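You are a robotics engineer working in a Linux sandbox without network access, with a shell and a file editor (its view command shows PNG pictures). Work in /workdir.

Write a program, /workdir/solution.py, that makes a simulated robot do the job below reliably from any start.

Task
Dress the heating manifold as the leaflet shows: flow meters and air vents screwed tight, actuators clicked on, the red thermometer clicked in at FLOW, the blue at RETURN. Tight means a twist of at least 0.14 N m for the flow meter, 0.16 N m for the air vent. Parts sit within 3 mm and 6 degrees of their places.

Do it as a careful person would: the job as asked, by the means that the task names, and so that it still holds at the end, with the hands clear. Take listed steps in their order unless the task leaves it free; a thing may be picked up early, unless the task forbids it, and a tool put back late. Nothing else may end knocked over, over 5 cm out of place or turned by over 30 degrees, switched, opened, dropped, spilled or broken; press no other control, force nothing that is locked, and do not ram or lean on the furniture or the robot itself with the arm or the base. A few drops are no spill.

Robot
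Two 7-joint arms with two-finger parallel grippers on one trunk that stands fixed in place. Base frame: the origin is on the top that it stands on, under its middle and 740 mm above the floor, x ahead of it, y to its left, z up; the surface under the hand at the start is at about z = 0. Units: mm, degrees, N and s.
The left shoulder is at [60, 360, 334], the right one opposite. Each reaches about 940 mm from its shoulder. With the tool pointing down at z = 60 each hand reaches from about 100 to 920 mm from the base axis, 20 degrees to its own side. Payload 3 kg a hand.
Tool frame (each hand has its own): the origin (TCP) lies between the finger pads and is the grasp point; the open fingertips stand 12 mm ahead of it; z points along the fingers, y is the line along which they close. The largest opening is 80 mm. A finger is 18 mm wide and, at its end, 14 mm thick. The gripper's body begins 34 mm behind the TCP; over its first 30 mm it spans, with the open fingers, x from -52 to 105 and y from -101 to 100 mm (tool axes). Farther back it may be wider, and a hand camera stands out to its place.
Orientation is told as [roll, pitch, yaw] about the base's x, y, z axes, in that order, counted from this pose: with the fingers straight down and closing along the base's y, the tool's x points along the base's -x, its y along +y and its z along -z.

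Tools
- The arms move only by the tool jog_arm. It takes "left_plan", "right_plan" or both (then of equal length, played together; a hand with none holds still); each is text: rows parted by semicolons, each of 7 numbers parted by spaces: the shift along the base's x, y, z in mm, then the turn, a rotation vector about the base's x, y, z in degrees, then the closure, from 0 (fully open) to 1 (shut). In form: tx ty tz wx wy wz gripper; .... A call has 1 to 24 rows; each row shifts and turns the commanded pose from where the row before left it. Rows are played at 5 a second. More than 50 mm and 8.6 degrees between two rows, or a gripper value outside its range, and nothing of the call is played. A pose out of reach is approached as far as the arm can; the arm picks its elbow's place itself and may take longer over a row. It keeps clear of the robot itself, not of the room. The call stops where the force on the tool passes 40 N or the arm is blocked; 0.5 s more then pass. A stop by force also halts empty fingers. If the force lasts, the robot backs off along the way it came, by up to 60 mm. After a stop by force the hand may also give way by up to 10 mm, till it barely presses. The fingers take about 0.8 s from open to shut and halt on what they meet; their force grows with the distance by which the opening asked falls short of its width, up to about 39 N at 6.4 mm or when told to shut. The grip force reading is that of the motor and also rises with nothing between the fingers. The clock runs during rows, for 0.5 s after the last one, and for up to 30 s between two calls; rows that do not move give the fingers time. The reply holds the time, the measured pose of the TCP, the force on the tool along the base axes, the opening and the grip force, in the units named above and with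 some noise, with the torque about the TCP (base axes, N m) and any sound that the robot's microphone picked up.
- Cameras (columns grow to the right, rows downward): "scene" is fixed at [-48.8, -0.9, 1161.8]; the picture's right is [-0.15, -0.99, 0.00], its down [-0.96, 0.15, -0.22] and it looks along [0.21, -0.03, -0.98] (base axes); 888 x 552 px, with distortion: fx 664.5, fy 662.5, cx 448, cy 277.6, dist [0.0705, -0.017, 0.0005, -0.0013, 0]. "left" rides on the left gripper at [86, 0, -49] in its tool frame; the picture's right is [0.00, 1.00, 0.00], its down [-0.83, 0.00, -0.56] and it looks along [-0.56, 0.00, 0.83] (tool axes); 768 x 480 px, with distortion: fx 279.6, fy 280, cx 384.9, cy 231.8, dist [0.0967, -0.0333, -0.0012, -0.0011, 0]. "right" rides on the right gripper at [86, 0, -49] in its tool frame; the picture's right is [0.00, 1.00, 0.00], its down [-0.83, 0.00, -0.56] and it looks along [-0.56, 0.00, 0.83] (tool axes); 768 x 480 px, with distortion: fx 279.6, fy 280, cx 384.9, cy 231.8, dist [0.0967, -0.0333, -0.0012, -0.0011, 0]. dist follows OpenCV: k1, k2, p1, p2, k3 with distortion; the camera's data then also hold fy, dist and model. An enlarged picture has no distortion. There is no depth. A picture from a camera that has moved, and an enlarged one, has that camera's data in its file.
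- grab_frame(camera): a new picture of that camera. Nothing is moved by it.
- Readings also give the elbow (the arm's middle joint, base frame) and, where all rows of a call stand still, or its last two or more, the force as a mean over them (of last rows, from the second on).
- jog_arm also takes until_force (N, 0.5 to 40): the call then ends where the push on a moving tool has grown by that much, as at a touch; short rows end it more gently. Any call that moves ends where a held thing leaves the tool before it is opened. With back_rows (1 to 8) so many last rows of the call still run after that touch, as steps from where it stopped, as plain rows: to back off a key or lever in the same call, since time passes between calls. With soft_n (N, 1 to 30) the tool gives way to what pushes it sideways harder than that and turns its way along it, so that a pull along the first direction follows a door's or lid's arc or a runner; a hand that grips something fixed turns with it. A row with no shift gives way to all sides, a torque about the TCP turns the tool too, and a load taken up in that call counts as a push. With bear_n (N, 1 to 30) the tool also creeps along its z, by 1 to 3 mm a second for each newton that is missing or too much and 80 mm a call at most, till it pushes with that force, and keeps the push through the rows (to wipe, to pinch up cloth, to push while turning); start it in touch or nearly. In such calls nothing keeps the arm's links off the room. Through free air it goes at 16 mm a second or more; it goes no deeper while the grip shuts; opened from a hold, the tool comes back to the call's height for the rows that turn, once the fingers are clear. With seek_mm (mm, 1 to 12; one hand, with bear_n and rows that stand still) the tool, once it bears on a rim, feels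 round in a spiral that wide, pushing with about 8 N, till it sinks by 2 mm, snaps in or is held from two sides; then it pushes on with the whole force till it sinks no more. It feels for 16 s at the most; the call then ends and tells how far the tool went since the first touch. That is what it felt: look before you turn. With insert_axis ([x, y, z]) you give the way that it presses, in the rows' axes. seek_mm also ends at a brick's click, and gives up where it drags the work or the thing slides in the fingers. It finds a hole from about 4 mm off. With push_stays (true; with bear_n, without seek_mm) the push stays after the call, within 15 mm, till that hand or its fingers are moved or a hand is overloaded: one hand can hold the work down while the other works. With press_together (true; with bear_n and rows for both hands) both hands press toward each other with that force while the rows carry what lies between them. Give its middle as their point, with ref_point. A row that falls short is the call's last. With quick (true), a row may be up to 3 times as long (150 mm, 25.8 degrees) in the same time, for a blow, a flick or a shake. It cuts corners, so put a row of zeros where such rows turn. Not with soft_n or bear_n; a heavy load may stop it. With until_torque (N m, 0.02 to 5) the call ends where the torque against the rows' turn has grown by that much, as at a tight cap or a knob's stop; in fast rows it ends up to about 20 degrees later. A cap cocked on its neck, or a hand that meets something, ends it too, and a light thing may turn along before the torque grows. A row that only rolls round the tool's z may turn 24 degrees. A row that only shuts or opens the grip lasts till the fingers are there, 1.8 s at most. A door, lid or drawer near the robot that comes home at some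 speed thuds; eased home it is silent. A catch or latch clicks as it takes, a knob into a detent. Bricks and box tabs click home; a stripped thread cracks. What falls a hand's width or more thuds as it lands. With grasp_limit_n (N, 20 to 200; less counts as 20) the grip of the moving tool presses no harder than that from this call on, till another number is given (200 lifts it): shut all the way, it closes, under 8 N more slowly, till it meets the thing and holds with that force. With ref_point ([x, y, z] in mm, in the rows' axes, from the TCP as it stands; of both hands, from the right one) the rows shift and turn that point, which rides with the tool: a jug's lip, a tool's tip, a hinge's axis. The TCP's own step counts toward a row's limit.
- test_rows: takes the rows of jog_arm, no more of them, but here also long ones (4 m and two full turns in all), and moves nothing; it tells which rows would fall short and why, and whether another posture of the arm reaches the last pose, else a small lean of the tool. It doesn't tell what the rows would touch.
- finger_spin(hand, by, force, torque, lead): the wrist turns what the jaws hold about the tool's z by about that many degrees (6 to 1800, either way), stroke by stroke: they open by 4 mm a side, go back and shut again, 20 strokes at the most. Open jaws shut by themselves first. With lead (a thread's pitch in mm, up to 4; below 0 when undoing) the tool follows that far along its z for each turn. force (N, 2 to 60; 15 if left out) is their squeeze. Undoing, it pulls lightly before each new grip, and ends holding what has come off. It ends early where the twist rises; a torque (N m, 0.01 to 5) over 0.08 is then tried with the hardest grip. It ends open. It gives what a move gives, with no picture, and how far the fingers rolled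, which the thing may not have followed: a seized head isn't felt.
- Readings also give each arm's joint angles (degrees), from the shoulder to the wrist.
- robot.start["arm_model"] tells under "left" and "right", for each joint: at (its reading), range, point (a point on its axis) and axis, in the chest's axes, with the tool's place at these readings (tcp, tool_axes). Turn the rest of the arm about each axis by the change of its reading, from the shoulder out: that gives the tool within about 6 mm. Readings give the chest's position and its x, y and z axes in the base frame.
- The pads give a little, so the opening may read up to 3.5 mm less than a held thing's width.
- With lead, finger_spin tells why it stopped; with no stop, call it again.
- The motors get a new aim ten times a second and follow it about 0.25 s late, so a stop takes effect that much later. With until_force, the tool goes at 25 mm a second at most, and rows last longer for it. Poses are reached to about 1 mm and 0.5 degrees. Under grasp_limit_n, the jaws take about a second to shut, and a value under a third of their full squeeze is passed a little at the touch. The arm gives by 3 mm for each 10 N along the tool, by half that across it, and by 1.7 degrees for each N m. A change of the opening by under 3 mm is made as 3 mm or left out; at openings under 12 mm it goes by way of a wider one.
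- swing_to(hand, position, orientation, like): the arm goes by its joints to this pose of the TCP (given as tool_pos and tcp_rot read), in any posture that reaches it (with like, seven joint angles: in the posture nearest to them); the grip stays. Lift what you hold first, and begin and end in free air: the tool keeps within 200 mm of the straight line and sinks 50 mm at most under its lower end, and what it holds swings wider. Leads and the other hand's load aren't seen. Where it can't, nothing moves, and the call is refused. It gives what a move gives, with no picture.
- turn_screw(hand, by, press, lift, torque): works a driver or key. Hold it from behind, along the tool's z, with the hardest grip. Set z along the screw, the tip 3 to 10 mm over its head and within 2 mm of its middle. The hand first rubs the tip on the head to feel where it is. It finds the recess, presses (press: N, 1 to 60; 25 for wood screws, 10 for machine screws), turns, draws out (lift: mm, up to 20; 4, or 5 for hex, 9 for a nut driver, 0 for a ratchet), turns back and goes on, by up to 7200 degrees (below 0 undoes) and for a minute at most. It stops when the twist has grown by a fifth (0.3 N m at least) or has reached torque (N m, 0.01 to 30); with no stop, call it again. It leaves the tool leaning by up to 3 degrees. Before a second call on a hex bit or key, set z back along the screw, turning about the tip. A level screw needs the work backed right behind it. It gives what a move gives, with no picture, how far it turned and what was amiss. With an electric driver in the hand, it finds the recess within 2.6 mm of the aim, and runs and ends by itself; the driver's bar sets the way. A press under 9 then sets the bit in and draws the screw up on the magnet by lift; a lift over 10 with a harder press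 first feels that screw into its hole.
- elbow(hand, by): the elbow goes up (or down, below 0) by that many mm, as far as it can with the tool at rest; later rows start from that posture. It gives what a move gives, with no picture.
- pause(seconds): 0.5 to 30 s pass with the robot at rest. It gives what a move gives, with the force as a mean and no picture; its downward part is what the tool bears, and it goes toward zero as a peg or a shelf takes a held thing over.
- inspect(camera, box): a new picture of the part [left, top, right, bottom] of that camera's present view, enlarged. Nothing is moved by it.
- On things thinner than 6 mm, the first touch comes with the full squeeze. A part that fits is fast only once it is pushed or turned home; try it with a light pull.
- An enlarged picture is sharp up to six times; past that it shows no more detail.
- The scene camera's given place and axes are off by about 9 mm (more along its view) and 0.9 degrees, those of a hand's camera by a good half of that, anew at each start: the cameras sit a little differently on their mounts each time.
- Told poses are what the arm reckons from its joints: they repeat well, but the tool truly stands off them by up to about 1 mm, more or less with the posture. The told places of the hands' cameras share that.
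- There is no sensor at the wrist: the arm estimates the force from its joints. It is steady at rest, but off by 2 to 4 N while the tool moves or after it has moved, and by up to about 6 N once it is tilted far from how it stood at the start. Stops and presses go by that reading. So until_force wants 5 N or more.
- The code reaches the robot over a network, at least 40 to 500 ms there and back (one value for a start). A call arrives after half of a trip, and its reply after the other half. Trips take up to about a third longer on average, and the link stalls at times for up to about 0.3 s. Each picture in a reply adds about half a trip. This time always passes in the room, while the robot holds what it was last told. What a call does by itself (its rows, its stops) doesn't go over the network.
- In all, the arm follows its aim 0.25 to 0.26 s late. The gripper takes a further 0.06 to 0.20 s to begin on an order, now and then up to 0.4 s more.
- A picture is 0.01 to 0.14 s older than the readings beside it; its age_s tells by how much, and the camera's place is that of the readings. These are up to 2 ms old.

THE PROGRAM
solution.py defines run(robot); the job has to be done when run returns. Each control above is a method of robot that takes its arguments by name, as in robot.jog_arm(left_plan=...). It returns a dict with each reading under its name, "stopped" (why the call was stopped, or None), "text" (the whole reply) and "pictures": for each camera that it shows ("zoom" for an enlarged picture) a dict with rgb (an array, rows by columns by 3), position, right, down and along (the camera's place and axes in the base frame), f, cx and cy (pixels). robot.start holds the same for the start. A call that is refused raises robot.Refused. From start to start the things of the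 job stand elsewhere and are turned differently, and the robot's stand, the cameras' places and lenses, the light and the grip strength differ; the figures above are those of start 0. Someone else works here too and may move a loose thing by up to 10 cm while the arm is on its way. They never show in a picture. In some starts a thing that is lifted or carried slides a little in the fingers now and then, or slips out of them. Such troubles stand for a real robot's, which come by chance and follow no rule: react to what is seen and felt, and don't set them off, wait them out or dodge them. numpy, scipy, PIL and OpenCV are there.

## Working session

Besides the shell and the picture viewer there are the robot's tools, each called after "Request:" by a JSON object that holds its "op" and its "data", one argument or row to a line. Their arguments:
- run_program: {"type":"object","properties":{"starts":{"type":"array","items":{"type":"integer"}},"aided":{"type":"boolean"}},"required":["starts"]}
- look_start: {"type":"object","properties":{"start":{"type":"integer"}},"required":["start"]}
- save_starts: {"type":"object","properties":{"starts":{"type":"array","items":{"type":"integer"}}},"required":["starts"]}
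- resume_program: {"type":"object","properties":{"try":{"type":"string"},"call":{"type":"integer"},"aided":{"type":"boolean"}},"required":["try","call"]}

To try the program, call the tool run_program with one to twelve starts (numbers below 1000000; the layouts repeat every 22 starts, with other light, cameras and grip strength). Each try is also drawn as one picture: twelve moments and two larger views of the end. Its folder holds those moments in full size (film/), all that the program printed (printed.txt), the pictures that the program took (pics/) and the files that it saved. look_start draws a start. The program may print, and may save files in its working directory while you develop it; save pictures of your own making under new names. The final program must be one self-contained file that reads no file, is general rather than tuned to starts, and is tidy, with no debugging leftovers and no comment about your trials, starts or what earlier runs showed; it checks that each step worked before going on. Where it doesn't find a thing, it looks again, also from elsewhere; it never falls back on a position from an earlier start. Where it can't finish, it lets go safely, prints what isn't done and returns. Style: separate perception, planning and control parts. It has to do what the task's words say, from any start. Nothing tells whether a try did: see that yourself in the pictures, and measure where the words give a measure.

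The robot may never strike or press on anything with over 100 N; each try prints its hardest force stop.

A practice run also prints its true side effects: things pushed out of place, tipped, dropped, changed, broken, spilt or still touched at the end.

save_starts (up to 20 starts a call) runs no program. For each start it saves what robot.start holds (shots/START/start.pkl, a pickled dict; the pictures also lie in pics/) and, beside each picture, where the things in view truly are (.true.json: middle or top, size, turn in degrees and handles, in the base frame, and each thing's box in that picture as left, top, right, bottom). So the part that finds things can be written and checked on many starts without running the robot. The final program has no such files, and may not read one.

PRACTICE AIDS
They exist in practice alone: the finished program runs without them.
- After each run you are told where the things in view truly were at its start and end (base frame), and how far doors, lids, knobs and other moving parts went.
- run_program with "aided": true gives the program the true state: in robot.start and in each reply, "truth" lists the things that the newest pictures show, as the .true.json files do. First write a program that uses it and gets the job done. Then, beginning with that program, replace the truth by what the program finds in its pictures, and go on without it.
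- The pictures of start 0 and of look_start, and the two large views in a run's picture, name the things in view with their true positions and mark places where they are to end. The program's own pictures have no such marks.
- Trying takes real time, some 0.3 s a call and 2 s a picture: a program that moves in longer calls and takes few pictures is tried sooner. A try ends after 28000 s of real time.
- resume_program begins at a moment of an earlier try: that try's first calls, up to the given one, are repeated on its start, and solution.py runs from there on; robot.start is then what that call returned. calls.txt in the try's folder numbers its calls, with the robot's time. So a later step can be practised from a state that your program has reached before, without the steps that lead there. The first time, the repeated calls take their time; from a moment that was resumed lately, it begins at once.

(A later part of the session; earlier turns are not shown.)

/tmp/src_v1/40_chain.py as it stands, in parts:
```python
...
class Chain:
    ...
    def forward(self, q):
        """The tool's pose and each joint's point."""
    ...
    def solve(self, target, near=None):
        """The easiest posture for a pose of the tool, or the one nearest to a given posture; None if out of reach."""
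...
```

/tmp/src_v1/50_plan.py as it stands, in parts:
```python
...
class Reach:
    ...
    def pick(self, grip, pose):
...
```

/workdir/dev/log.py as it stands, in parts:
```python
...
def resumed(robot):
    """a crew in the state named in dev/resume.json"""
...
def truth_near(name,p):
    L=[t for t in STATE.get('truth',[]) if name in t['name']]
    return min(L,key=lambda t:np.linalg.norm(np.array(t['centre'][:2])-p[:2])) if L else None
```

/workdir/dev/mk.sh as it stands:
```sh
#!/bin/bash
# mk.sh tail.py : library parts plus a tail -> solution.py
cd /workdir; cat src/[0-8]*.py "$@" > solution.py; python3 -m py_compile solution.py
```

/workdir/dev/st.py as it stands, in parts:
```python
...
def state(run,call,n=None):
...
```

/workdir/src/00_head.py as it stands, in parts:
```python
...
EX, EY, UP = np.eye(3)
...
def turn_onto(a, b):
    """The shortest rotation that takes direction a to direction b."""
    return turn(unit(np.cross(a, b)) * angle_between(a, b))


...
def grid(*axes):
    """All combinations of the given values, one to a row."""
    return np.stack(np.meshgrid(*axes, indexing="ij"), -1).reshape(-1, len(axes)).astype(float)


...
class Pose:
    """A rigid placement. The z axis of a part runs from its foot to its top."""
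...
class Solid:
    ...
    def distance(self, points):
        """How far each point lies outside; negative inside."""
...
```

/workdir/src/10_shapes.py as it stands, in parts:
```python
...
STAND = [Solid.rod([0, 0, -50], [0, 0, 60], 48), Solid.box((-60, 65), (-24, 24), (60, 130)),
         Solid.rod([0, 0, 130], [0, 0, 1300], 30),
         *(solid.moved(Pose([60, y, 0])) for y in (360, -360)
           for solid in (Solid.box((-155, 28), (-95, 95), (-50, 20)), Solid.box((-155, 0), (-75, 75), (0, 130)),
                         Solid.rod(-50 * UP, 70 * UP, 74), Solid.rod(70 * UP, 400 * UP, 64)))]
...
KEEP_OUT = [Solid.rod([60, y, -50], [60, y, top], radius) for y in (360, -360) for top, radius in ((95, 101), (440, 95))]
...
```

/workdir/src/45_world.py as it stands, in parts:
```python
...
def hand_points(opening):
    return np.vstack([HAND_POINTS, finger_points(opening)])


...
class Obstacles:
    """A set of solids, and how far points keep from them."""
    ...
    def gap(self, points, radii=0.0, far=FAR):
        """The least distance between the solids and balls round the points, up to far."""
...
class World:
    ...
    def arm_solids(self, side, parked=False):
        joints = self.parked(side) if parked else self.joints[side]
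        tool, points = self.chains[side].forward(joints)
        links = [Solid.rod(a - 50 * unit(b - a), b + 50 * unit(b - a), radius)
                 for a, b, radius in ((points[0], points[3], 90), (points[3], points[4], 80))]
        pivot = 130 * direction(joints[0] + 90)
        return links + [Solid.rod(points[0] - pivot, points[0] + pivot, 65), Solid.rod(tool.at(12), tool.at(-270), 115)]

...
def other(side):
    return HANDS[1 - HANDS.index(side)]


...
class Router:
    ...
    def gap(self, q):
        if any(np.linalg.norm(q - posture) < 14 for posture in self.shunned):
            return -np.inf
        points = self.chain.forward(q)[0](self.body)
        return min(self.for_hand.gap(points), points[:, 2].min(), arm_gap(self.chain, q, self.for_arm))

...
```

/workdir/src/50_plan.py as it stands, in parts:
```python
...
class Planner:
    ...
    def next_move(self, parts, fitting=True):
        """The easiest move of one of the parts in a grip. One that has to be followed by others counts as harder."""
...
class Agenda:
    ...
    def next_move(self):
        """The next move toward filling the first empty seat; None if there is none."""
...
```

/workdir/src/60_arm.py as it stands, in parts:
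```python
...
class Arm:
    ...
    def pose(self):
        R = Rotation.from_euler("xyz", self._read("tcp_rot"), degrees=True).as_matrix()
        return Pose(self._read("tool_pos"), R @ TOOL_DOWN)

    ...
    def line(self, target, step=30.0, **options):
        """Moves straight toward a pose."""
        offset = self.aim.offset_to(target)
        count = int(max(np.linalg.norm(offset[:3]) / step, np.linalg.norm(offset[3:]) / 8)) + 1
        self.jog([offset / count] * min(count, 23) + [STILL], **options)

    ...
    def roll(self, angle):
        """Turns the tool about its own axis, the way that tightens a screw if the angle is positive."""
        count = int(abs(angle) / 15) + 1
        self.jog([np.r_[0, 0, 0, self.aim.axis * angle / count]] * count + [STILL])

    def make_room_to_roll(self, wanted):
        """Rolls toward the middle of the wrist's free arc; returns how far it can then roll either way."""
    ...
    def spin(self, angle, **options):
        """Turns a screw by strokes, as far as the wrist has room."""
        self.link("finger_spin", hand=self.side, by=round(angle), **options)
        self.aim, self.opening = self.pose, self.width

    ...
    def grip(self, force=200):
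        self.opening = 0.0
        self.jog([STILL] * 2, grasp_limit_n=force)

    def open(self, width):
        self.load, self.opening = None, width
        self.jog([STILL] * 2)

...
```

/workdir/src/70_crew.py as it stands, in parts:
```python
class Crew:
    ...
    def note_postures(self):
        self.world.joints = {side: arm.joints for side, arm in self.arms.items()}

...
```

```bash
cd /workdir && grep -l "until_torque" runs/*/solution.py | tr '\n' ' '; grep -h "until_torque" runs/0{0,1,2,3}*/log.txt runs/*/printed.txt 2>/dev/null | cut -c1-260 | head -40
```

```text
runs/032_start23/solution.py [330] * jog_arm l {'until_torque': 0.2} t=1061 [ 234.9 -279.5  104.1] F [ 2.   0.8 -0.4] w 31.7 q7 -56.5 stopped in row 3 (left hand): the torque grew by the amount asked; the commanded pose is now the measured one
[335] * jog_arm l {'until_torque': 0.2} t=1069 [ 234.7 -278.8  103.9] F [ 1.9  2.  -0.9] w 31.7 q7 -113.7 
[340] * jog_arm l {'until_torque': 0.2} t=1077 [ 235.2 -279.   104. ] F [ 1.1 -2.2 -0.3] w 31.7 q7 -88.9 stopped in row 5 (left hand): the torque grew by the amount asked; the commanded pose is now the measured one
[345] * jog_arm l {'until_torque': 0.2} t=1086 [ 235.2 -279.2  103.5] F [1.9 0.7 1. ] w 31.3 q7 -126.6 
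[350] * jog_arm l {'until_torque': 0.2} t=1094 [ 234.7 -279.1  103.5] F [ 2.9  0.2 -1.3] w 31.3 q7 -127.5 left hand out of reach, approached as far as the arm can: row 6 (row 6: the arm would meet the robot's body; short by 0.0 mm and 8.0 degrees)
[355] * jog_arm l {'until_torque': 0.2} t=1103 [ 235.1 -279.1  103.7] F [ 3.2 -1.3 -1.7] w 31.7 q7 -126.7 left hand out of reach, approached as far as the arm can: row 6 (row 6: the arm would meet the robot's body; short by 0.0 mm and 15.0 degrees) | stopped i
[360] * jog_arm l {'until_torque': 0.2} t=1111 [ 234.7 -279.1  103.4] F [2.9 0.6 1.1] w 31.7 q7 -126.8 left hand out of reach, approached as far as the arm can: row 5 (row 5: the arm would meet the robot's body; short by 0.0 mm and 8.0 degrees)
[365] * jog_arm l {'until_torque': 0.2} t=1120 [ 234.9 -279.2  103.3] F [ 1.3 -2.6 -0.2] w 31.7 q7 -126.6 left hand out of reach, approached as far as the arm can: row 5 (row 5: the arm would meet the robot's body; short by 0.0 mm and 15.0 degrees)
[370] * jog_arm l {'until_torque': 0.2} t=1128 [ 235.  -279.3  103.4] F [ 2.2  1.  -1.3] w 31.7 q7 -126.5 left hand out of reach, approached as far as the arm can: row 4 (row 4: the arm would meet the robot's body; short by 0.0 mm and 6.0 degrees)
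[375] * jog_arm l {'until_torque': 0.2} t=1136 [ 234.9 -279.2  103.6] F [ 2.  -0.6 -0.7] w 31.7 q7 -126.6 left hand out of reach, approached as far as the arm can: row 4 (row 4: the arm would meet the robot's body; short by 0.0 mm and 11.0 degrees)
[380] * jog_arm l {'until_torque': 0.2} t=1144 [ 235.2 -279.   103. ] F [ 3.9 -0.9 -3.2] w 31.7 q7 -126.4 left hand out of reach, approached as far as the arm can: row 4 (row 4: the arm would meet the robot's body; short by 0.0 mm and 15.0 degrees)
[385] * jog_arm l {'until_torque': 0.2} t=1152 [ 234.9 -278.9  103.4] F [ 3.8 -1.8 -1.3] w 31.7 q7 -126.4 left hand out of reach, approached as far as the arm can: row 3 (row 3: the arm would meet the robot's body; short by 0.0 mm and 4.0 degrees)
[390] * jog_arm l {'until_torque': 0.2} t=1160 [ 235.2 -279.4  103.6] F [ 1.1 -1.5  0.1] w 31.7 q7 -126.5 left hand out of reach, approached as far as the arm can: row 3 (row 3: the arm would meet the robot's body; short by 0.0 mm and 8.0 degrees)
[395] * jog_arm l {'until_torque': 0.2} t=1168 [ 235.5 -279.6  103.1] F [ 3.2 -3.9 -4. ] w 31.3 q7 -127.0 left hand out of reach, approached as far as the arm can: row 3 (row 3: the arm would meet the robot's body; short by 0.0 mm and 12.0 degrees)
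[400] * jog_arm l {'until_torque': 0.2} t=1176 [ 235.2 -279.3  103.4] F [ 0.5 -1.8 -2. ] w 31.7 q7 -126.3 left hand out of reach, approached as far as the arm can: row 3 (row 3: the arm would meet the robot's body; short by 0.0 mm and 15.0 degrees)
[405] * jog_arm l {'until_torque': 0.2} t=1183 [ 235.4 -279.4  103.9] F [ 1.5 -3.4 -1.7] w 31.3 q7 -127.2 left hand out of reach, approached as far as the arm can: row 3 (row 3: the arm would meet the robot's body; short by 0.0 mm and 15.0 degrees)
```

```bash
cd /workdir && cat > dev/t_x.py <<'E'
def run(robot):
    c,seats=resumed(robot); a=c.arms['right']; c.note_postures(); P=a.pose.p*[1,1,0]+66.5*UP
    def yaw():
        c.link('grab_frame',camera='right'); t=truth_near('flow meter',P); return t and (t['yaw'],t['centre'][2])
    c.link('grab_frame',camera='right'); print(truth_near('flow meter',P))
    def at(h,w):
        a.open(w+10); a.line(Pose(P+h*UP,turn_onto(a.aim.axis,-UP)@a.aim.R))
    def strokes(n,lim,w,half=25):
        out=[]
        for i in range(n):
            a.grip(lim); g=a.link.readings['right_gripper_force']; wd=a.width; a.roll(2*half); t=a.twist; a.open(w+10); out.append(t-a.twist); a.roll(-2*half)
        print('  limit',lim,'grip',g,wd,'diffs',np.round(out,2).tolist(),'mean %.3f'%np.mean(out),yaw(),a.link.heard)
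    for name,h,w in (('tube',44,16),('nut',25,24)):
        at(44,16); a.make_room_to_roll(90); print(name,'start',yaw())
        a.spin(-150,force=40); a.open(26); print('undone',yaw(),a.link.readings['text'][-150:])
        at(h,w); a.make_room_to_roll(90)
        for f in (3,6,10,15):
            a.spin(240,force=f); print('  force',f,yaw(),[l for l in a.link.readings['text'].splitlines() if 'roll' in l or 'stop' in l])
            at(h,w); a.make_room_to_roll(90)
        a.make_room_to_roll(40); a.roll(-25)
        for lim in (20,28,200): strokes(6,lim,w)
E
echo '{"start":26,"state":"035_start26/state0108.pkl","call":137}' > dev/resume.json; dev/mk.sh dev/log.py dev/t_x.py; ls runs/035_start26/state0108.pkl
```

```text
runs/035_start26/state0108.pkl
```

Request:
{"op": "resume_program", "data": {
  "try": "035_start26",
  "call": 137,
  "aided": true
}}

```text
start 26: the program ran to its end; ended at 973 s after 243 calls; force stops 0; side effects: none; picture: runs/036_start26/film.png
truly, at the start (base frame, mm): locking collar middle [161.0, 6.0, 8.0], turned 3.0 degrees; adapter ring middle [231.0, -421.0, 6.0], turned -19.0 degrees; locking collar middle [336.0, 186.0, 8.0], turned 21.0 degrees; adapter ring middle [463.0, -316.0, 6.0], turned -49.0 degrees; adapter ring middle [567.0, -500.0, 6.0], turned -11.0 degrees; locking collar middle [165.0, -123.0, 8.0], turned -40.0 degrees; adapter ring middle [181.0, -340.0, 6.0], turned -76.0 degrees; flow meter middle [361.0, 110.0, 28.0], turned -102.0 degrees; valve actuator middle [325.0, -392.0, 21.0], turned 142.0 degrees; flow meter middle [135.0, 120.0, 11.0], turned -8.0 degrees; valve actuator middle [290.0, -547.0, 21.0], turned 30.0 degrees; flow meter middle [498.0, 76.0, 28.0],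 turned -121.0 degrees; valve actuator middle [418.0, -389.0, 21.0], turned -150.0 degrees; flow meter middle [262.0, 145.0, 11.0], turned -121.0 degrees; valve actuator middle [431.0, -516.0, 21.0], turned -72.0 degrees; air vent middle [477.0, -208.0, 27.0], turned -98.0 degrees
truly, at the end (base frame, mm): locking collar middle [161.0, 6.0, 8.0], turned 3.0 degrees; adapter ring middle [482.0, 249.0, 6.0], turned -49.0 degrees; locking collar middle [165.0, -123.0, 8.0], turned -40.0 degrees; adapter ring middle [168.0, -359.0, 6.0], turned -48.0 degrees; flow meter middle [361.0, 110.0, 28.0], turned -102.0 degrees; valve actuator middle [325.0, -392.0, 21.0], turned 142.0 degrees; flow meter middle [135.0, 120.0, 11.0], turned -8.0 degrees; valve actuator middle [290.0, -547.0, 21.0], turned 30.0 degrees; flow meter middle [375.0, -65.0, 94.0], turned 173.0 degrees; valve actuator middle [418.0, -389.0, 21.0], turned -150.0 degrees; flow meter middle [262.0, 145.0, 11.0], turned -121.0 degrees; valve actuator middle [431.0, -516.0, 21.0], turned -72.0 degrees; air vent middle [477.0, -208.0, 27.0], turned -98.0 degrees; red thermometer middle [465.0, -93.0, 22.0], turned -90.0 degrees; blue thermometer middle [465.0, -17.0, 22.0], turned -90.0 degrees; leaflet middle [620.0, -216.0, 133.0], turned -91.0 degrees
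{'name': 'flow meter', 'centre': [375.0, -65.0, 94.0], 'size': [24.0, 24.0, 56.0], 'yaw': -179.0, 'tilt': 0, 'foot_top_z': [66.0, 122.0]}
tube start (-179.0, 94.0)
undone (-28.0, 95.0) allow a turn about the tool's z of: [260.0, -110.0]
chest position: [0.2, -0.0, 333.8]
chest axes: [[1.0, 0.0, 0.0], [0.0, 1.0, 0.0], [0.0, 0.0, 1.0]]
  force 3 (-176.0, 94.0) ['fingers rolled: 199.0', 'stopped: it turns too hard, or the strokes slip, at about 0.18 N m']
  force 6 (179.0, 94.0) ['fingers rolled: 240.0']
  force 10 (178.0, 94.0) ['fingers rolled: 240.0']
  force 15 (173.0, 94.0) ['fingers rolled: 240.0']
  limit 20 grip 19.7 15.6 diffs [-0.02, -0.05, -0.0, 0.05, 0.05, -0.03] mean -0.000 (173.0, 94.0) 
  limit 28 grip 27.3 15.5 diffs [0.05, -0.0, -0.02, 0.01, 0.08, 0.03] mean 0.025 (173.0, 94.0) 
  limit 200 grip 32.4 15.4 diffs [0.11, 0.03, 0.04, 0.0, 0.07, 0.06] mean 0.052 (173.0, 94.0) 
nut start (173.0, 94.0)
undone (173.0, 94.0) allow a turn about the tool's z of: [190.0, -180.0]
chest position: [0.2, -0.0, 333.8]
chest axes: [[1.0, 0.0, 0.0], [0.0, 1.0, 0.0], [0.0, 0.0, 1.0]]
  force 3 (176.0, 94.0) ['fingers rolled: 182.0', 'stopped: it turns too hard, or the strokes slip, at about 0.30 N m']
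  force 6 (173.0, 94.0) ['fingers rolled: 240.0']
  force 10 (173.0, 94.0) ['fingers rolled: 240.0']
  force 15 (173.0, 94.0) ['fingers rolled: 33.0', 'stopped: it turns too hard, or the strokes slip, at about 0.38 N m']
  limit 20 grip 17.3 23.1 diffs [0.03, 0.0, 0.04, 0.13, -0.02, 0.11] mean 0.048 (173.0, 94.0) 
  limit 28 grip 26.1 22.8 diffs [0.07, 0.05, 0.09, 0.09, 0.04, 0.05] mean 0.065 (173.0, 94.0) 
  limit 200 grip 32.7 22.7 diffs [0.2, 0.21, 0.18, 0.15, 0.15, 0.21] mean 0.183 (173.0, 94.0)
```

```bash
cd /workdir && dev/L 035_start35 51 100 250; echo; dev/L 035_start26 50 62 250; dev/L 035_start26 90 108 250; echo;  dev/L 035_start27 1548 1564 200
```

```text
[51] RECOUNT gone [] new 20 missing [] cpu 48
[51] MOVE adapter ring ^ left hook [ 181.5 -285.7    5.5] tilt 0 -> [ 181.5 -225.7    5.5] cost 1.2 0.8 cpu 55
[52]   swing_to r  t=85 [ 384.9 -331.9  916.3] F [ 1.   1.6 -1.7] w 80.0 q7 -90.0 T -0.01 
[53]   jog_arm l  t=87 [386.  388.1 915.6] F [ 0.8 -0.5 -2.7] w 80.0 q7 -89.4 T 0.08 
[54]   swing_to l  t=90 [ 397.3 -196.1  306.2] F [ 0.6  0.9 -1. ] w 80.0 q7 24.9 T -0.15 
[55] TROUBLE swing_to was refused: it found no way there; nothing moved
[55]   swing_to l  t=92 [ 292.5 -230.9  197.9] F [1.2 0.8 0.1] w 80.0 q7 41.9 T -0.13 
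[56] TROUBLE swing_to was refused: it found no way there; nothing moved
[56]   swing_to l  t=94 [ 236.5 -234.1  145.5] F [-0.1 -0.7 -0.4] w 80.0 q7 50.6 T -0.23 
[57] TROUBLE swing_to was refused: it found no way there; nothing moved
[57]   jog_arm l  t=95 [ 180.3 -228.7   94. ] F [ 1.7 -0.2  0.6] w 80.0 q7 59.9 T -0.19 
[58]   jog_arm l  t=97 [ 179.5 -229.1   93.4] F [1.7 1.2 1.1] w 80.0 q7 59.9 T -0.31 
[59]   locate_resting adapter ring d=[3.  0.8 0. ] ang=0.0 s=0.72
[60]   jog_arm l  t=98 [ 182.8 -227.9   85.2] F [ 0.8 -1.2  0.5] w 80.0 q7 59.4 T -0.13 
[61] * jog_arm l {'until_force': 8} t=102 [ 182.9 -228.6   30.5] F [ 0.6 -0.9  1.5] w 80.0 q7 58.0 T -0.18 stopped in row 3 (left hand): the force on the tool changed by as much as was asked
[62] * jog_arm l {'until_force': 20} t=105 [ 182.4 -168.    30.1] F [-0.3 -0.8  0.4] w 80.0 q7 54.2 T -0.13 
[63]   jog_arm l  t=106 [ 182.3 -168.2   93.1] F [ 1.9 -2.1 -0.4] w 80.0 q7 56.6 T -0.31 
[64]   locate_resting adapter ring d=[-6.3 -7.5 -0. ] ang=0.0 s=0.00
[65]   swing_to l  t=110 [ 221.8 -168.2  163.2] F [ 1.4 -0.9 -0.7] w 80.0 q7 -52.6 T -0.15 
[66]   jog_arm l  t=111 [ 221.8 -168.2  163.1] F [ 1.5 -0.9 -0.7] w 80.0 q7 -52.5 T -0.14 
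[68]   swing_to l  t=113 [ 187.8 -156.7  162.9] F [ 0.4 -0.8 -1.6] w 80.0 q7 -18.1 T -0.03 
[69]   jog_arm l  t=114 [ 188.  -156.7  162.8] F [ 0.4 -0.8 -1.5] w 80.0 q7 -18.3 T -0.02 
[70] RECOUNT gone [] new [('adapter ring', [184.0, -270.0, 6.0], 0)] missing [] cpu 58
[70] MOVE adapter ring ^ left hook [ 184.3 -270.5    5.5] tilt 0 -> [ 184.3 -235.5    5.5] cost 0.8 0.8 cpu 65
[71]   jog_arm l  t=124 [ 188.  -156.7  162.9] F [ 0.4 -0.8 -1.5] w 80.0 q7 -18.3 T -0.03 
[72]   swing_to l  t=126 [441.6 265.3 371.3] F [1.3 0.1 0.6] w 80.0 q7 -1.4 T -0.32 
[73]   swing_to l  t=127 [434.9 293.8 382.7] F [0.3 0.5 1. ] w 80.0 q7 -0.1 T -0.05 
[74]   swing_to l  t=130 [ 252.9 -181.3  139.8] F [ 2.1 -0.7  0.5] w 80.0 q7 51.8 T -0.33 
[75]   swing_to l  t=131 [ 181.9 -213.3   93.2] F [ 0.5 -1.2  0.8] w 80.0 q7 58.5 T -0.26 
[76]   jog_arm l  t=132 [ 182.8 -213.2   93.8] F [ 0.7 -1.1  1. ] w 80.0 q7 58.3 T -0.29 
[77]   locate_resting adapter ring d=[0.8 0.8 0. ] ang=0.0 s=0.74
[78]   jog_arm l  t=133 [ 182.9 -212.9   85.5] F [ 2.  -0.1  0.5] w 80.0 q7 58.0 T -0.17 
[79] * jog_arm l {'until_force': 8} t=136 [ 183.  -213.4   30. ] F [1.2 1.  4.7] w 79.8 q7 56.2 T -0.22 
[80] * jog_arm l {'until_force': 20} t=139 [ 183.3 -177.9   28.4] F [ 0.  -0.8  1.2] w 80.0 q7 54.1 T -0.23 
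[81]   jog_arm l  t=140 [ 183.4 -177.6   93. ] F [ 1.4  0.4 -0.4] w 80.0 q7 56.6 T -0.15 
[82]   locate_resting adapter ring d=[-4.4 -5.  -0. ] ang=0.0 s=0.08
[83]   swing_to l  t=144 [ 222.  -177.7  163.1] F [ 0.5 -0.2 -0.4] w 80.0 q7 -53.0 T -0.22 
[84]   jog_arm l  t=145 [ 221.9 -177.7  162.9] F [ 0.5 -0.2 -0.3] w 80.0 q7 -53.0 T -0.23 
[86]   swing_to l  t=147 [ 188.4 -166.8  162.9] F [ 1.5  0.1 -1.8] w 80.0 q7 -18.5 T -0.18 
[87]   jog_arm l  t=147 [ 188.5 -166.9  162.8] F [ 1.5  0.1 -1.8] w 80.0 q7 -18.7 T -0.16 
[88] RECOUNT gone [] new [('adapter ring', [186.0, -264.0, 6.0], 0)] missing [] cpu 68
[88] MOVE adapter ring ^ left h9.5 t25 s0 r0 [ 186.4 -263.8    5.5] tilt 0 -> [480.  400.    5.5] cost 3.0 0.1 cpu 68
[89]   jog_arm l  t=151 [ 188.5 -166.9  162.8] F [ 1.4  0.1 -1.8] w 35.2 q7 -18.7 T -0.16 
[90]   swing_to l  t=153 [374.6 -24.6 256.9] F [ 2.2  1.7 -1.9] w 35.2 q7 -11.2 T -0.13 
[91]   swing_to l  t=155 [435.5 294.4 382.2] F [2.2 0.5 0.1] w 35.2 q7 -0.2 T -0.31 
[92]   swing_to l  t=158 [ 263.5 -227.8  133. ] F [ 1.1 -1.   0.1] w 35.2 q7 45.2 T -0.22 
[93]   swing_to l  t=159 [ 190.  -263.9   81. ] F [ 1.2 -0.2 -0.1] w 35.2 q7 52.6 T -0.16 
[94]   jog_arm l  t=160 [ 189.6 -264.2   81.3] F [ 1.4 -0.5 -0.5] w 35.2 q7 52.5 T -0.26 
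[95]   locate_resting adapter ring d=[0.4 1.  0. ] ang=0.0 s=0.83
[96]   jog_arm l  t=161 [ 190.1 -263.4   73.1] F [0.7 0.2 1. ] w 35.2 q7 52.1 T -0.26 
[97] * jog_arm l {'until_force': 14} t=163 [ 190.2 -262.6   44.3] F [ 1.2 -0.6  1.2] w 35.2 q7 51.0 T -0.28 left hand out of reach, approached as far as the arm can: row 2 (row 2: the arm would meet the robot's body; short by 28.0 mm and 0.0 degrees)
[97] TROUBLE the fingers met something on their way to the adapter ring
[98]   jog_arm l  t=164 [ 189.9 -262.5   81.6] F [2.2 0.2 0.7] w 35.2 q7 52.6 T -0.28 
[99]   swing_to l  t=166 [406.5 -78.9 244.6] F [1.8 0.  0.9] w 35.2 q7 30.7 T -0.25 
[100]   swing_to l  t=168 [435.  293.5 382.3] F [ 0.4  0.  -0.9] w 35.2 q7 -0.2 T -0.31 

[50] RECOUNT gone [] new 20 missing [] cpu 53
[50] MOVE adapter ring ^ left hook [ 181.6 -341.1    5.5] tilt 0 -> [ 259.5 -386.1    5.5] cost 3.8 1.6 cpu 59
[51]   swing_to r  t=99 [ 385.7 -332.1  915.6] F [-1.   0.1  2.4] w 80.0 q7 -90.1 T -0.35 
[52]   jog_arm l  t=100 [385.8 388.7 915.1] F [-0.5 -1.   3.2] w 77.0 q7 -89.1 T -0.17 
[53]   swing_to l  t=103 [595.5  23.4 690.5] F [-0.3 -1.2 -1.3] w 77.0 q7 -30.4 T -0.2 
[54]   swing_to l  t=105 [ 488.7 -266.9  422.2] F [ 1.4 -0.2 -2.7] w 77.0 q7 13.5 T -0.49 
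[55]   swing_to l  t=107 [ 220.7 -375.3  101.1] F [ 1.7  1.  -1.3] w 77.0 q7 56.4 T -0.46 
[56]   jog_arm l  t=108 [ 221.2 -375.2  101.5] F [ 1.8  1.1 -1.3] w 77.0 q7 56.3 T -0.46 
[57]   locate_resting adapter ring d=[-1.4  1.9  0. ] ang=0.0 s=0.89
[58]   jog_arm l  t=110 [ 219.4 -373.8   93.6] F [ 1.5  1.1 -1.4] w 77.0 q7 55.1 T -0.34 
[59] * jog_arm l {'until_force': 8} t=113 [ 219.6 -373.7   49.6] F [ 0.7  2.1 -1.5] w 77.0 q7 50.4 T -0.22 left hand out of reach, approached as far as the arm can: row 2 (row 2: the arm would meet the robot's body; short by 13.0 mm and 0.0 degrees)
[59] TROUBLE the fingers met something on their way to the adapter ring
[60]   jog_arm l  t=114 [ 219.7 -373.5  101.2] F [ 0.7  0.7 -1.9] w 77.0 q7 56.3 T -0.3 
[61]   swing_to l  t=116 [ 426.7 -193.5  268.9] F [ 0.7  1.2 -1.6] w 77.0 q7 34.5 T -0.29 
[62]   swing_to l  t=118 [435.5 294.  382.5] F [0.3 0.2 0. ] w 77.0 q7 -0.1 T -0.12 
[90]   locate_resting adapter ring d=[-0.   0.1  0. ] ang=0.0 s=0.76
[90] MOVE adapter ring ^ left hook [ 180.2 -339.2    5.5] tilt 0 -> [ 180.2 -399.2    5.5] cost 1.5 1.7 cpu 77
[91]   jog_arm l  t=182 [482.5 249.2  81. ] F [ 0.7  2.  -0.4] w 80.0 q7 9.2 T -0.07 
[92]   swing_to l  t=184 [482.7 249.6 200.5] F [0.1 0.8 0.6] w 80.0 q7 10.7 T -0.1 
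[93]   swing_to l  t=187 [ 417.7 -201.5  146.7] F [ 1.2  1.7 -3.6] w 80.0 q7 40.2 T -0.17 
[94]   swing_to l  t=189 [ 209.2 -387.6   91. ] F [ 1.   2.7 -2.3] w 80.0 q7 56.5 T -0.17 
[95]   jog_arm l  t=190 [ 208.6 -388.4   91.9] F [ 0.6  2.2 -2.6] w 80.0 q7 56.3 T -0.2 
[96]   locate_resting adapter ring d=[ 0.1 -0.   0. ] ang=0.0 s=0.73
[97]   jog_arm l  t=192 [ 209.  -388.5   83.9] F [ 1.4  2.3 -1.9] w 80.0 q7 55.9 T -0.27 
[98] * jog_arm l {'until_force': 8} t=196 [ 208.8 -388.8   28.2] F [1.7 1.8 0. ] w 80.0 q7 53.6 T -0.33 
[99] * jog_arm l {'until_force': 20} t=199 [ 208.8 -447.9   26.6] F [ 1.2  3.4 -2.1] w 80.0 q7 66.3 T -0.28 
[100]   jog_arm l  t=201 [ 208.8 -448.5   92. ] F [ 0.9  2.5 -2.9] w 80.0 q7 67.4 T -0.2 
[101]   locate_resting adapter ring d=[-6. -6. -0.] ang=0.0 s=0.00
[102]   swing_to l  t=204 [ 416.4 -297.2  231.7] F [ 1.3  1.  -2.4] w 80.0 q7 48.0 T -0.23 
[103]   swing_to l  t=206 [453.  264.5 382.7] F [-0.1  0.2 -0.1] w 80.0 q7 2.8 T -0.21 
[104]   swing_to l  t=208 [435.  293.4 382.2] F [ 0.   1.4 -0.5] w 80.0 q7 0.7 T -0.24 
[105]   swing_to l  t=210 [ 338.4 -310.1  245.4] F [-1.4  0.9  0.3] w 80.0 q7 -77.1 T -0.08 
[106]   swing_to l  t=212 [ 278.4 -355.7  215.1] F [-0.3  1.5 -0.2] w 80.0 q7 -83.5 T -0.17 
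[107]   jog_arm l  t=212 [ 278.1 -355.6  214.8] F [-0.1  1.5 -0.5] w 80.0 q7 -83.4 T -0.17 
[108] RECOUNT gone [] new [('adapter ring', [168.0, -347.0, 6.0], 0)] missing [] cpu 79
[108] MOVE flow meter 1 right h44 t0 s0 r0 [497.9  78.   28. ] tilt 0 -> [375.  -64.9  94.5] cost -0.0 0.1 cpu 88

[1548] RECOUNT gone [] new [('actuator', [484.0, -229.0, 26.0], 180)] missing [] cpu 153
[1548] MOVE actuator ~ right hook [ 483.8 -229.2   26.5] tilt 180 -> [ 438.8 -307.1   26.5] cost 0.6 0.7 cpu 159
[1549] * swing_to l  t=2873 [ 367.2 -107.   279.9] F [-0.1 -4.   0.7] w 45.6 q7 34.6 T -0.01 hardest press of base, trunk or arm so far: 130 N
[1550] * swing_to l  t=2877 [385.1 388.7 915.2] F [-1.2 -3.8 -1.5] w 45.6 q7 -89.1 T 0.33 hardest press of base, trunk or arm so far: 130 N
[1551] * jog_arm r  t=2879 [ 384.7 -332.2  916.2] F [-1.5  4.5 -0.3] w 79.5 q7 -89.6 T -0.22 hardest press of base, trunk or arm so far: 130 N
[1552] * swing_to r  t=2881 [ 594.8 -288.9  558. ] F [-0.6  0.9 -0.3] w 79.5 q7 -45.5 T -0.03 hardest press of base, trunk or arm so far: 130 N
[1553] * swing_to r  t=2883 [ 527.4 -279.7  188.7] F [-0.1  0.1  0.3] w 79.5 q7 -1.2 T -0.04 hardest press of base, trunk or arm so far: 130 N
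[1554] * swing_to r  t=2884 [ 490.6 -284.6  135.5] F [2.6 0.7 1. ] w 79.5 q7 6.3 T -0.08 hardest press of base, trunk or arm so far: 130 N
[1555] * jog_arm r  t=2885 [ 490.7 -284.7  135.4] F [2.8 0.  0.7] w 79.5 q7 6.3 T -0.09 hardest press of base, trunk or arm so far: 130 N
[1556]   locate_resting actuator d=[0.8 0.8 0. ] ang=0.0 s=0.65
[1557] * jog_arm r  t=2886 [ 490.9 -283.5  127.5] F [-1.   0.  -0.2] w 79.5 q7 6.5 T 0.22 hardest press of base, trunk or arm so far: 130 N
[1558] * jog_arm r {'until_force': 8} t=2889 [ 490.8 -283.6   70. ] F [ 1.  -1.4 -1.4] w 79.8 q7 8.0 T 0.17 hardest press of base, trunk or arm so far: 130 N
[1559] * jog_arm r {'until_force': 20} t=2894 [ 445.8 -361.4   70.1] F [-0.2 -0.5  0.5] w 79.5 q7 3.2 T -0.14 hardest press of base, trunk or arm so far: 130 N
[1560] * jog_arm r  t=2895 [ 445.5 -361.5  135.2] F [ 2.  -0.4 -0.5] w 79.5 q7 1.0 T -0.01 hardest press of base, trunk or arm so far: 130 N
[1561]   locate_resting actuator d=[ 3.6  4.5 -0. ] ang=0.0 s=0.00
[1562] * swing_to r  t=2897 [ 445.1 -310.2  176.2] F [ 0.5 -0.7 -0.4] w 79.5 q7 27.6 T 0.13 hardest press of base, trunk or arm so far: 130 N
[1563] * jog_arm r  t=2898 [ 445.2 -310.5  176.5] F [ 0.7 -0.6 -0.5] w 79.5 q7 27.4 T 0.09 hardest press of base, trunk or arm so far: 130 N
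```

```bash
cd /workdir && export OMP_NUM_THREADS=1 OPENBLAS_NUM_THREADS=1 && cat > /tmp/a.py <<'E'
exec(open('/workdir/dev/st.py').read())
def rep(w,side,tool,q0,z):
    ch=w.chains[side]; t=Pose([*tool.p[:2],z or tool.p[2]],tool.R); q=ch.solve(t,q0); _,pts=ch.forward(q)
    print(side,t.p,'axis',t.axis,'x',t.R[:,0],'y',t.R[:,1],'q',q.round(),'\n  elbow',pts[3],'wrist',pts[4],'j7',pts[6])
    for name,S in (('stand',STAND[:3]),('keep',KEEP_OUT),('other',w.arm_solids(other(side),True))):
        O=Obstacles(S); O.FAR=300
        elbow, wrist = pts[3], pts[4]
        balls = np.vstack([np.linspace(elbow, wrist, 7), t.at(-210), t([40, -40, -135]), t([40, 40, -135])]);radii = np.array([80, 80, 75, 70, 70, 70, 65, 60, 35, 35])
        d=np.min([s.distance(balls) for s in S],0)-radii
        print('  ',name,'hand',round(O.gap(t(hand_points(75)),far=300)),'balls',d.round())
for run,call,z in (('035_start35',51,0),('035_start35',70,0),('035_start35',88,44),('035_start26',50,49),('035_start26',90,0),('035_start27',1548,0)):
    w,A=state(run,call if glob.glob(f'runs/{run}/state{call:04d}.pkl') else 0); mv=A.next_move(); print(run,call,mv.part.middle,mv.goal.p-mv.part.pose.p); rep(w,mv.side,mv.pick.tool,mv.pick.joints,z)
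    print('   corners',mv.pick.tool(grid([-9,9],[-54,-40,40,54],[12]))-mv.part.middle*[1,1,0])
E
python3 /tmp/a.py
```

```text
035_start35 51 [ 181.48 -285.69    5.5 ] [ 0. 60.  0.]
left [ 179.65 -228.88   28.31] axis [-0.34  0.14 -0.93] x [-0.94  0.    0.34] y [0.05 0.99 0.13] q [ 75.  42.  -0. 102.  22.  51.  57.] 
  elbow [132.01  95.44 511.66] wrist [ 208.48 -184.49  246.96] j7 [ 213.57 -242.82  121.36]
   stand hand 156 balls [ 53.  43.  53.  76. 104. 139. 180. 253. 257. 191.]
   keep hand 9 balls [113. 149. 201. 169. 131.  95.  70.  61.  15.  70.]
   other hand 111 balls [269. 213. 166. 122.  81.  54.  59.  95. 116. 115.]
   corners [[  0.     5.     7.  ]
 [  0.67  18.86   8.83]
 [  4.47  98.09  19.29]
 [  5.14 111.95  21.12]
 [-16.91   5.    13.16]
 [-16.25  18.86  14.99]
 [-12.44  98.09  25.45]
 [-11.77 111.95  27.28]]
035_start35 70 [ 184.26 -270.45    5.5 ] [ 0. 35.  0.]
left [ 182.43 -213.65   28.31] axis [-0.34  0.14 -0.93] x [-0.94  0.    0.34] y [0.05 0.99 0.13] q [ 74.  41.  -0. 106.  22.  50.  56.] 
  elbow [133.04 101.67 520.2 ] wrist [ 209.86 -170.2   247.33] j7 [ 216.34 -227.58  121.36]
   stand hand 148 balls [ 57.  46.  54.  75. 101. 133. 172. 244. 244. 181.]
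   keep hand 16 balls [111. 143. 193. 179. 142. 107.  82.  71.  26.  83.]
   other hand 117 balls [278. 223. 176. 133.  92.  64.  66. 102. 119. 120.]
   corners [[  0.     5.     7.  ]
 [  0.67  18.86   8.83]
 [  4.47  98.09  19.29]
 [  5.14 111.95  21.12]
 [-16.91   5.    13.16]
 [-16.25  18.86  14.99]
 [-12.44  98.09  25.45]
 [-11.77 111.95  27.28]]
035_start35 88 [ 186.37 -263.85    5.5 ] [293.63 663.85   0.  ]
left [ 189.53 -263.85   44.  ] axis [-0.42  0.   -0.91] x [-0.91  0.    0.42] y [0. 1. 0.] q [74. 44. -1. 98. 32. 51. 50.] 
  elbow [137.84  93.23 505.81] wrist [ 225.82 -196.42  255.53] j7 [ 231.83 -263.87  134.63]
   stand hand 183 balls [ 56.  49.  62.  89. 120. 158. 202. 277. 285. 218.]
   keep hand 5 balls [114. 155. 202. 167. 129.  95.  73.  84.  30.  73.]
   other hand 119 balls [266. 210. 163. 120.  80.  58.  67. 107. 116. 121.]
   corners [[  6.25 -54.     1.6 ]
 [  6.25 -40.     1.6 ]
 [  6.25  40.     1.6 ]
 [  6.25  54.     1.6 ]
 [-10.07 -54.     9.21]
 [-10.07 -40.     9.21]
 [-10.07  40.     9.21]
 [-10.07  54.     9.21]]
035_start26 50 [ 181.56 -341.09    5.5 ] [ 77.94 -45.     0.  ]
left [ 221.14 -375.63   49.  ] axis [-0.24 -0.59 -0.77] x [-0.66 -0.48  0.57] y [-0.71  0.64 -0.28] q [79. 52. -1. 88. 78. 22. 51.] 
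  elbow [118.65  66.16 463.9 ] wrist [ 184.44 -235.64  221.26] j7 [ 244.66 -316.31  126.04]
   stand hand 246 balls [ 26.  21.  40.  74. 111. 154. 195. 257. 338. 263.]
   keep hand 1 balls [126. 176. 165. 125.  82.  43.  16.  82.  66.  25.]
   other hand 131 balls [225. 169. 120.  75.  35.  19.  46. 120. 141. 122.]
   corners [[ 81.12 -72.15  37.26]
 [ 71.17 -63.12  33.34]
 [ 14.28 -11.53  10.92]
 [  4.33  -2.5    7.  ]
 [ 69.19 -80.82  47.58]
 [ 59.24 -71.79  43.66]
 [  2.36 -20.2   21.25]
 [ -7.6  -11.17  17.32]]
035_start26 90 [ 180.16 -339.18    5.5 ] [  0. -60.   0.]
left [ 208.9  -388.1    26.67] axis [-0.62 -0.43 -0.66] x [-0.61 -0.27  0.74] y [-0.5   0.86 -0.09] q [71. 62.  0. 73. 66. 52. 53.] 
  elbow [162.81  59.2  408.98] wrist [ 268.92 -254.05  197.09] j7 [ 270.48 -345.5    92.99]
   stand hand 279 balls [ 63.  71.  98. 137. 177. 207. 250. 329. 382. 302.]
   keep hand 9 balls [143. 198. 174. 140. 108.  83.  74. 130.  98.  65.]
   other hand 151 balls [214. 163. 124.  95.  82.  94. 122. 189. 189. 171.]
   corners [[  53.7   -98.16   17.06]
 [  46.74  -86.08   15.75]
 [   6.96  -17.08    8.3 ]
 [   0.     -5.      7.  ]
 [  42.7  -103.06   30.43]
 [  35.74  -90.98   29.13]
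 [  -4.04  -21.98   21.68]
 [ -11.     -9.9    20.38]]
035_start27 1548 [ 483.76 -229.2    26.5 ] [-45.   -77.94   0.  ]
right [ 490.25 -284.58   70.31] axis [-0.3  -0.21 -0.93] x [-0.92 -0.2   0.34] y [-0.25  0.96 -0.13] q [ 12.  20.  -0. 135. -11.  46.   8.] 
  elbow [ 239.61 -320.99  604.03] wrist [ 475.65 -270.26  294.33] j7 [ 520.44 -263.94  163.38]
   stand hand 300 balls [291. 309. 335. 364. 390. 418. 441. 492. 492. 436.]
   keep hand 258 balls [107.  91. 105. 140. 180. 220. 265. 353. 318. 315.]
   other hand 300 balls [529. 515. 512. 514. 518. 528. 549. 584. 631. 561.]
   corners [[  24.76 -107.87   63.12]
 [  21.23  -94.45   61.29]
 [   1.03  -17.75   50.83]
 [  -2.5    -4.33   49.  ]
 [   8.22 -111.39   69.28]
 [   4.69  -97.97   67.45]
 [ -15.51  -21.27   56.99]
 [ -19.04   -7.85   55.16]]
```

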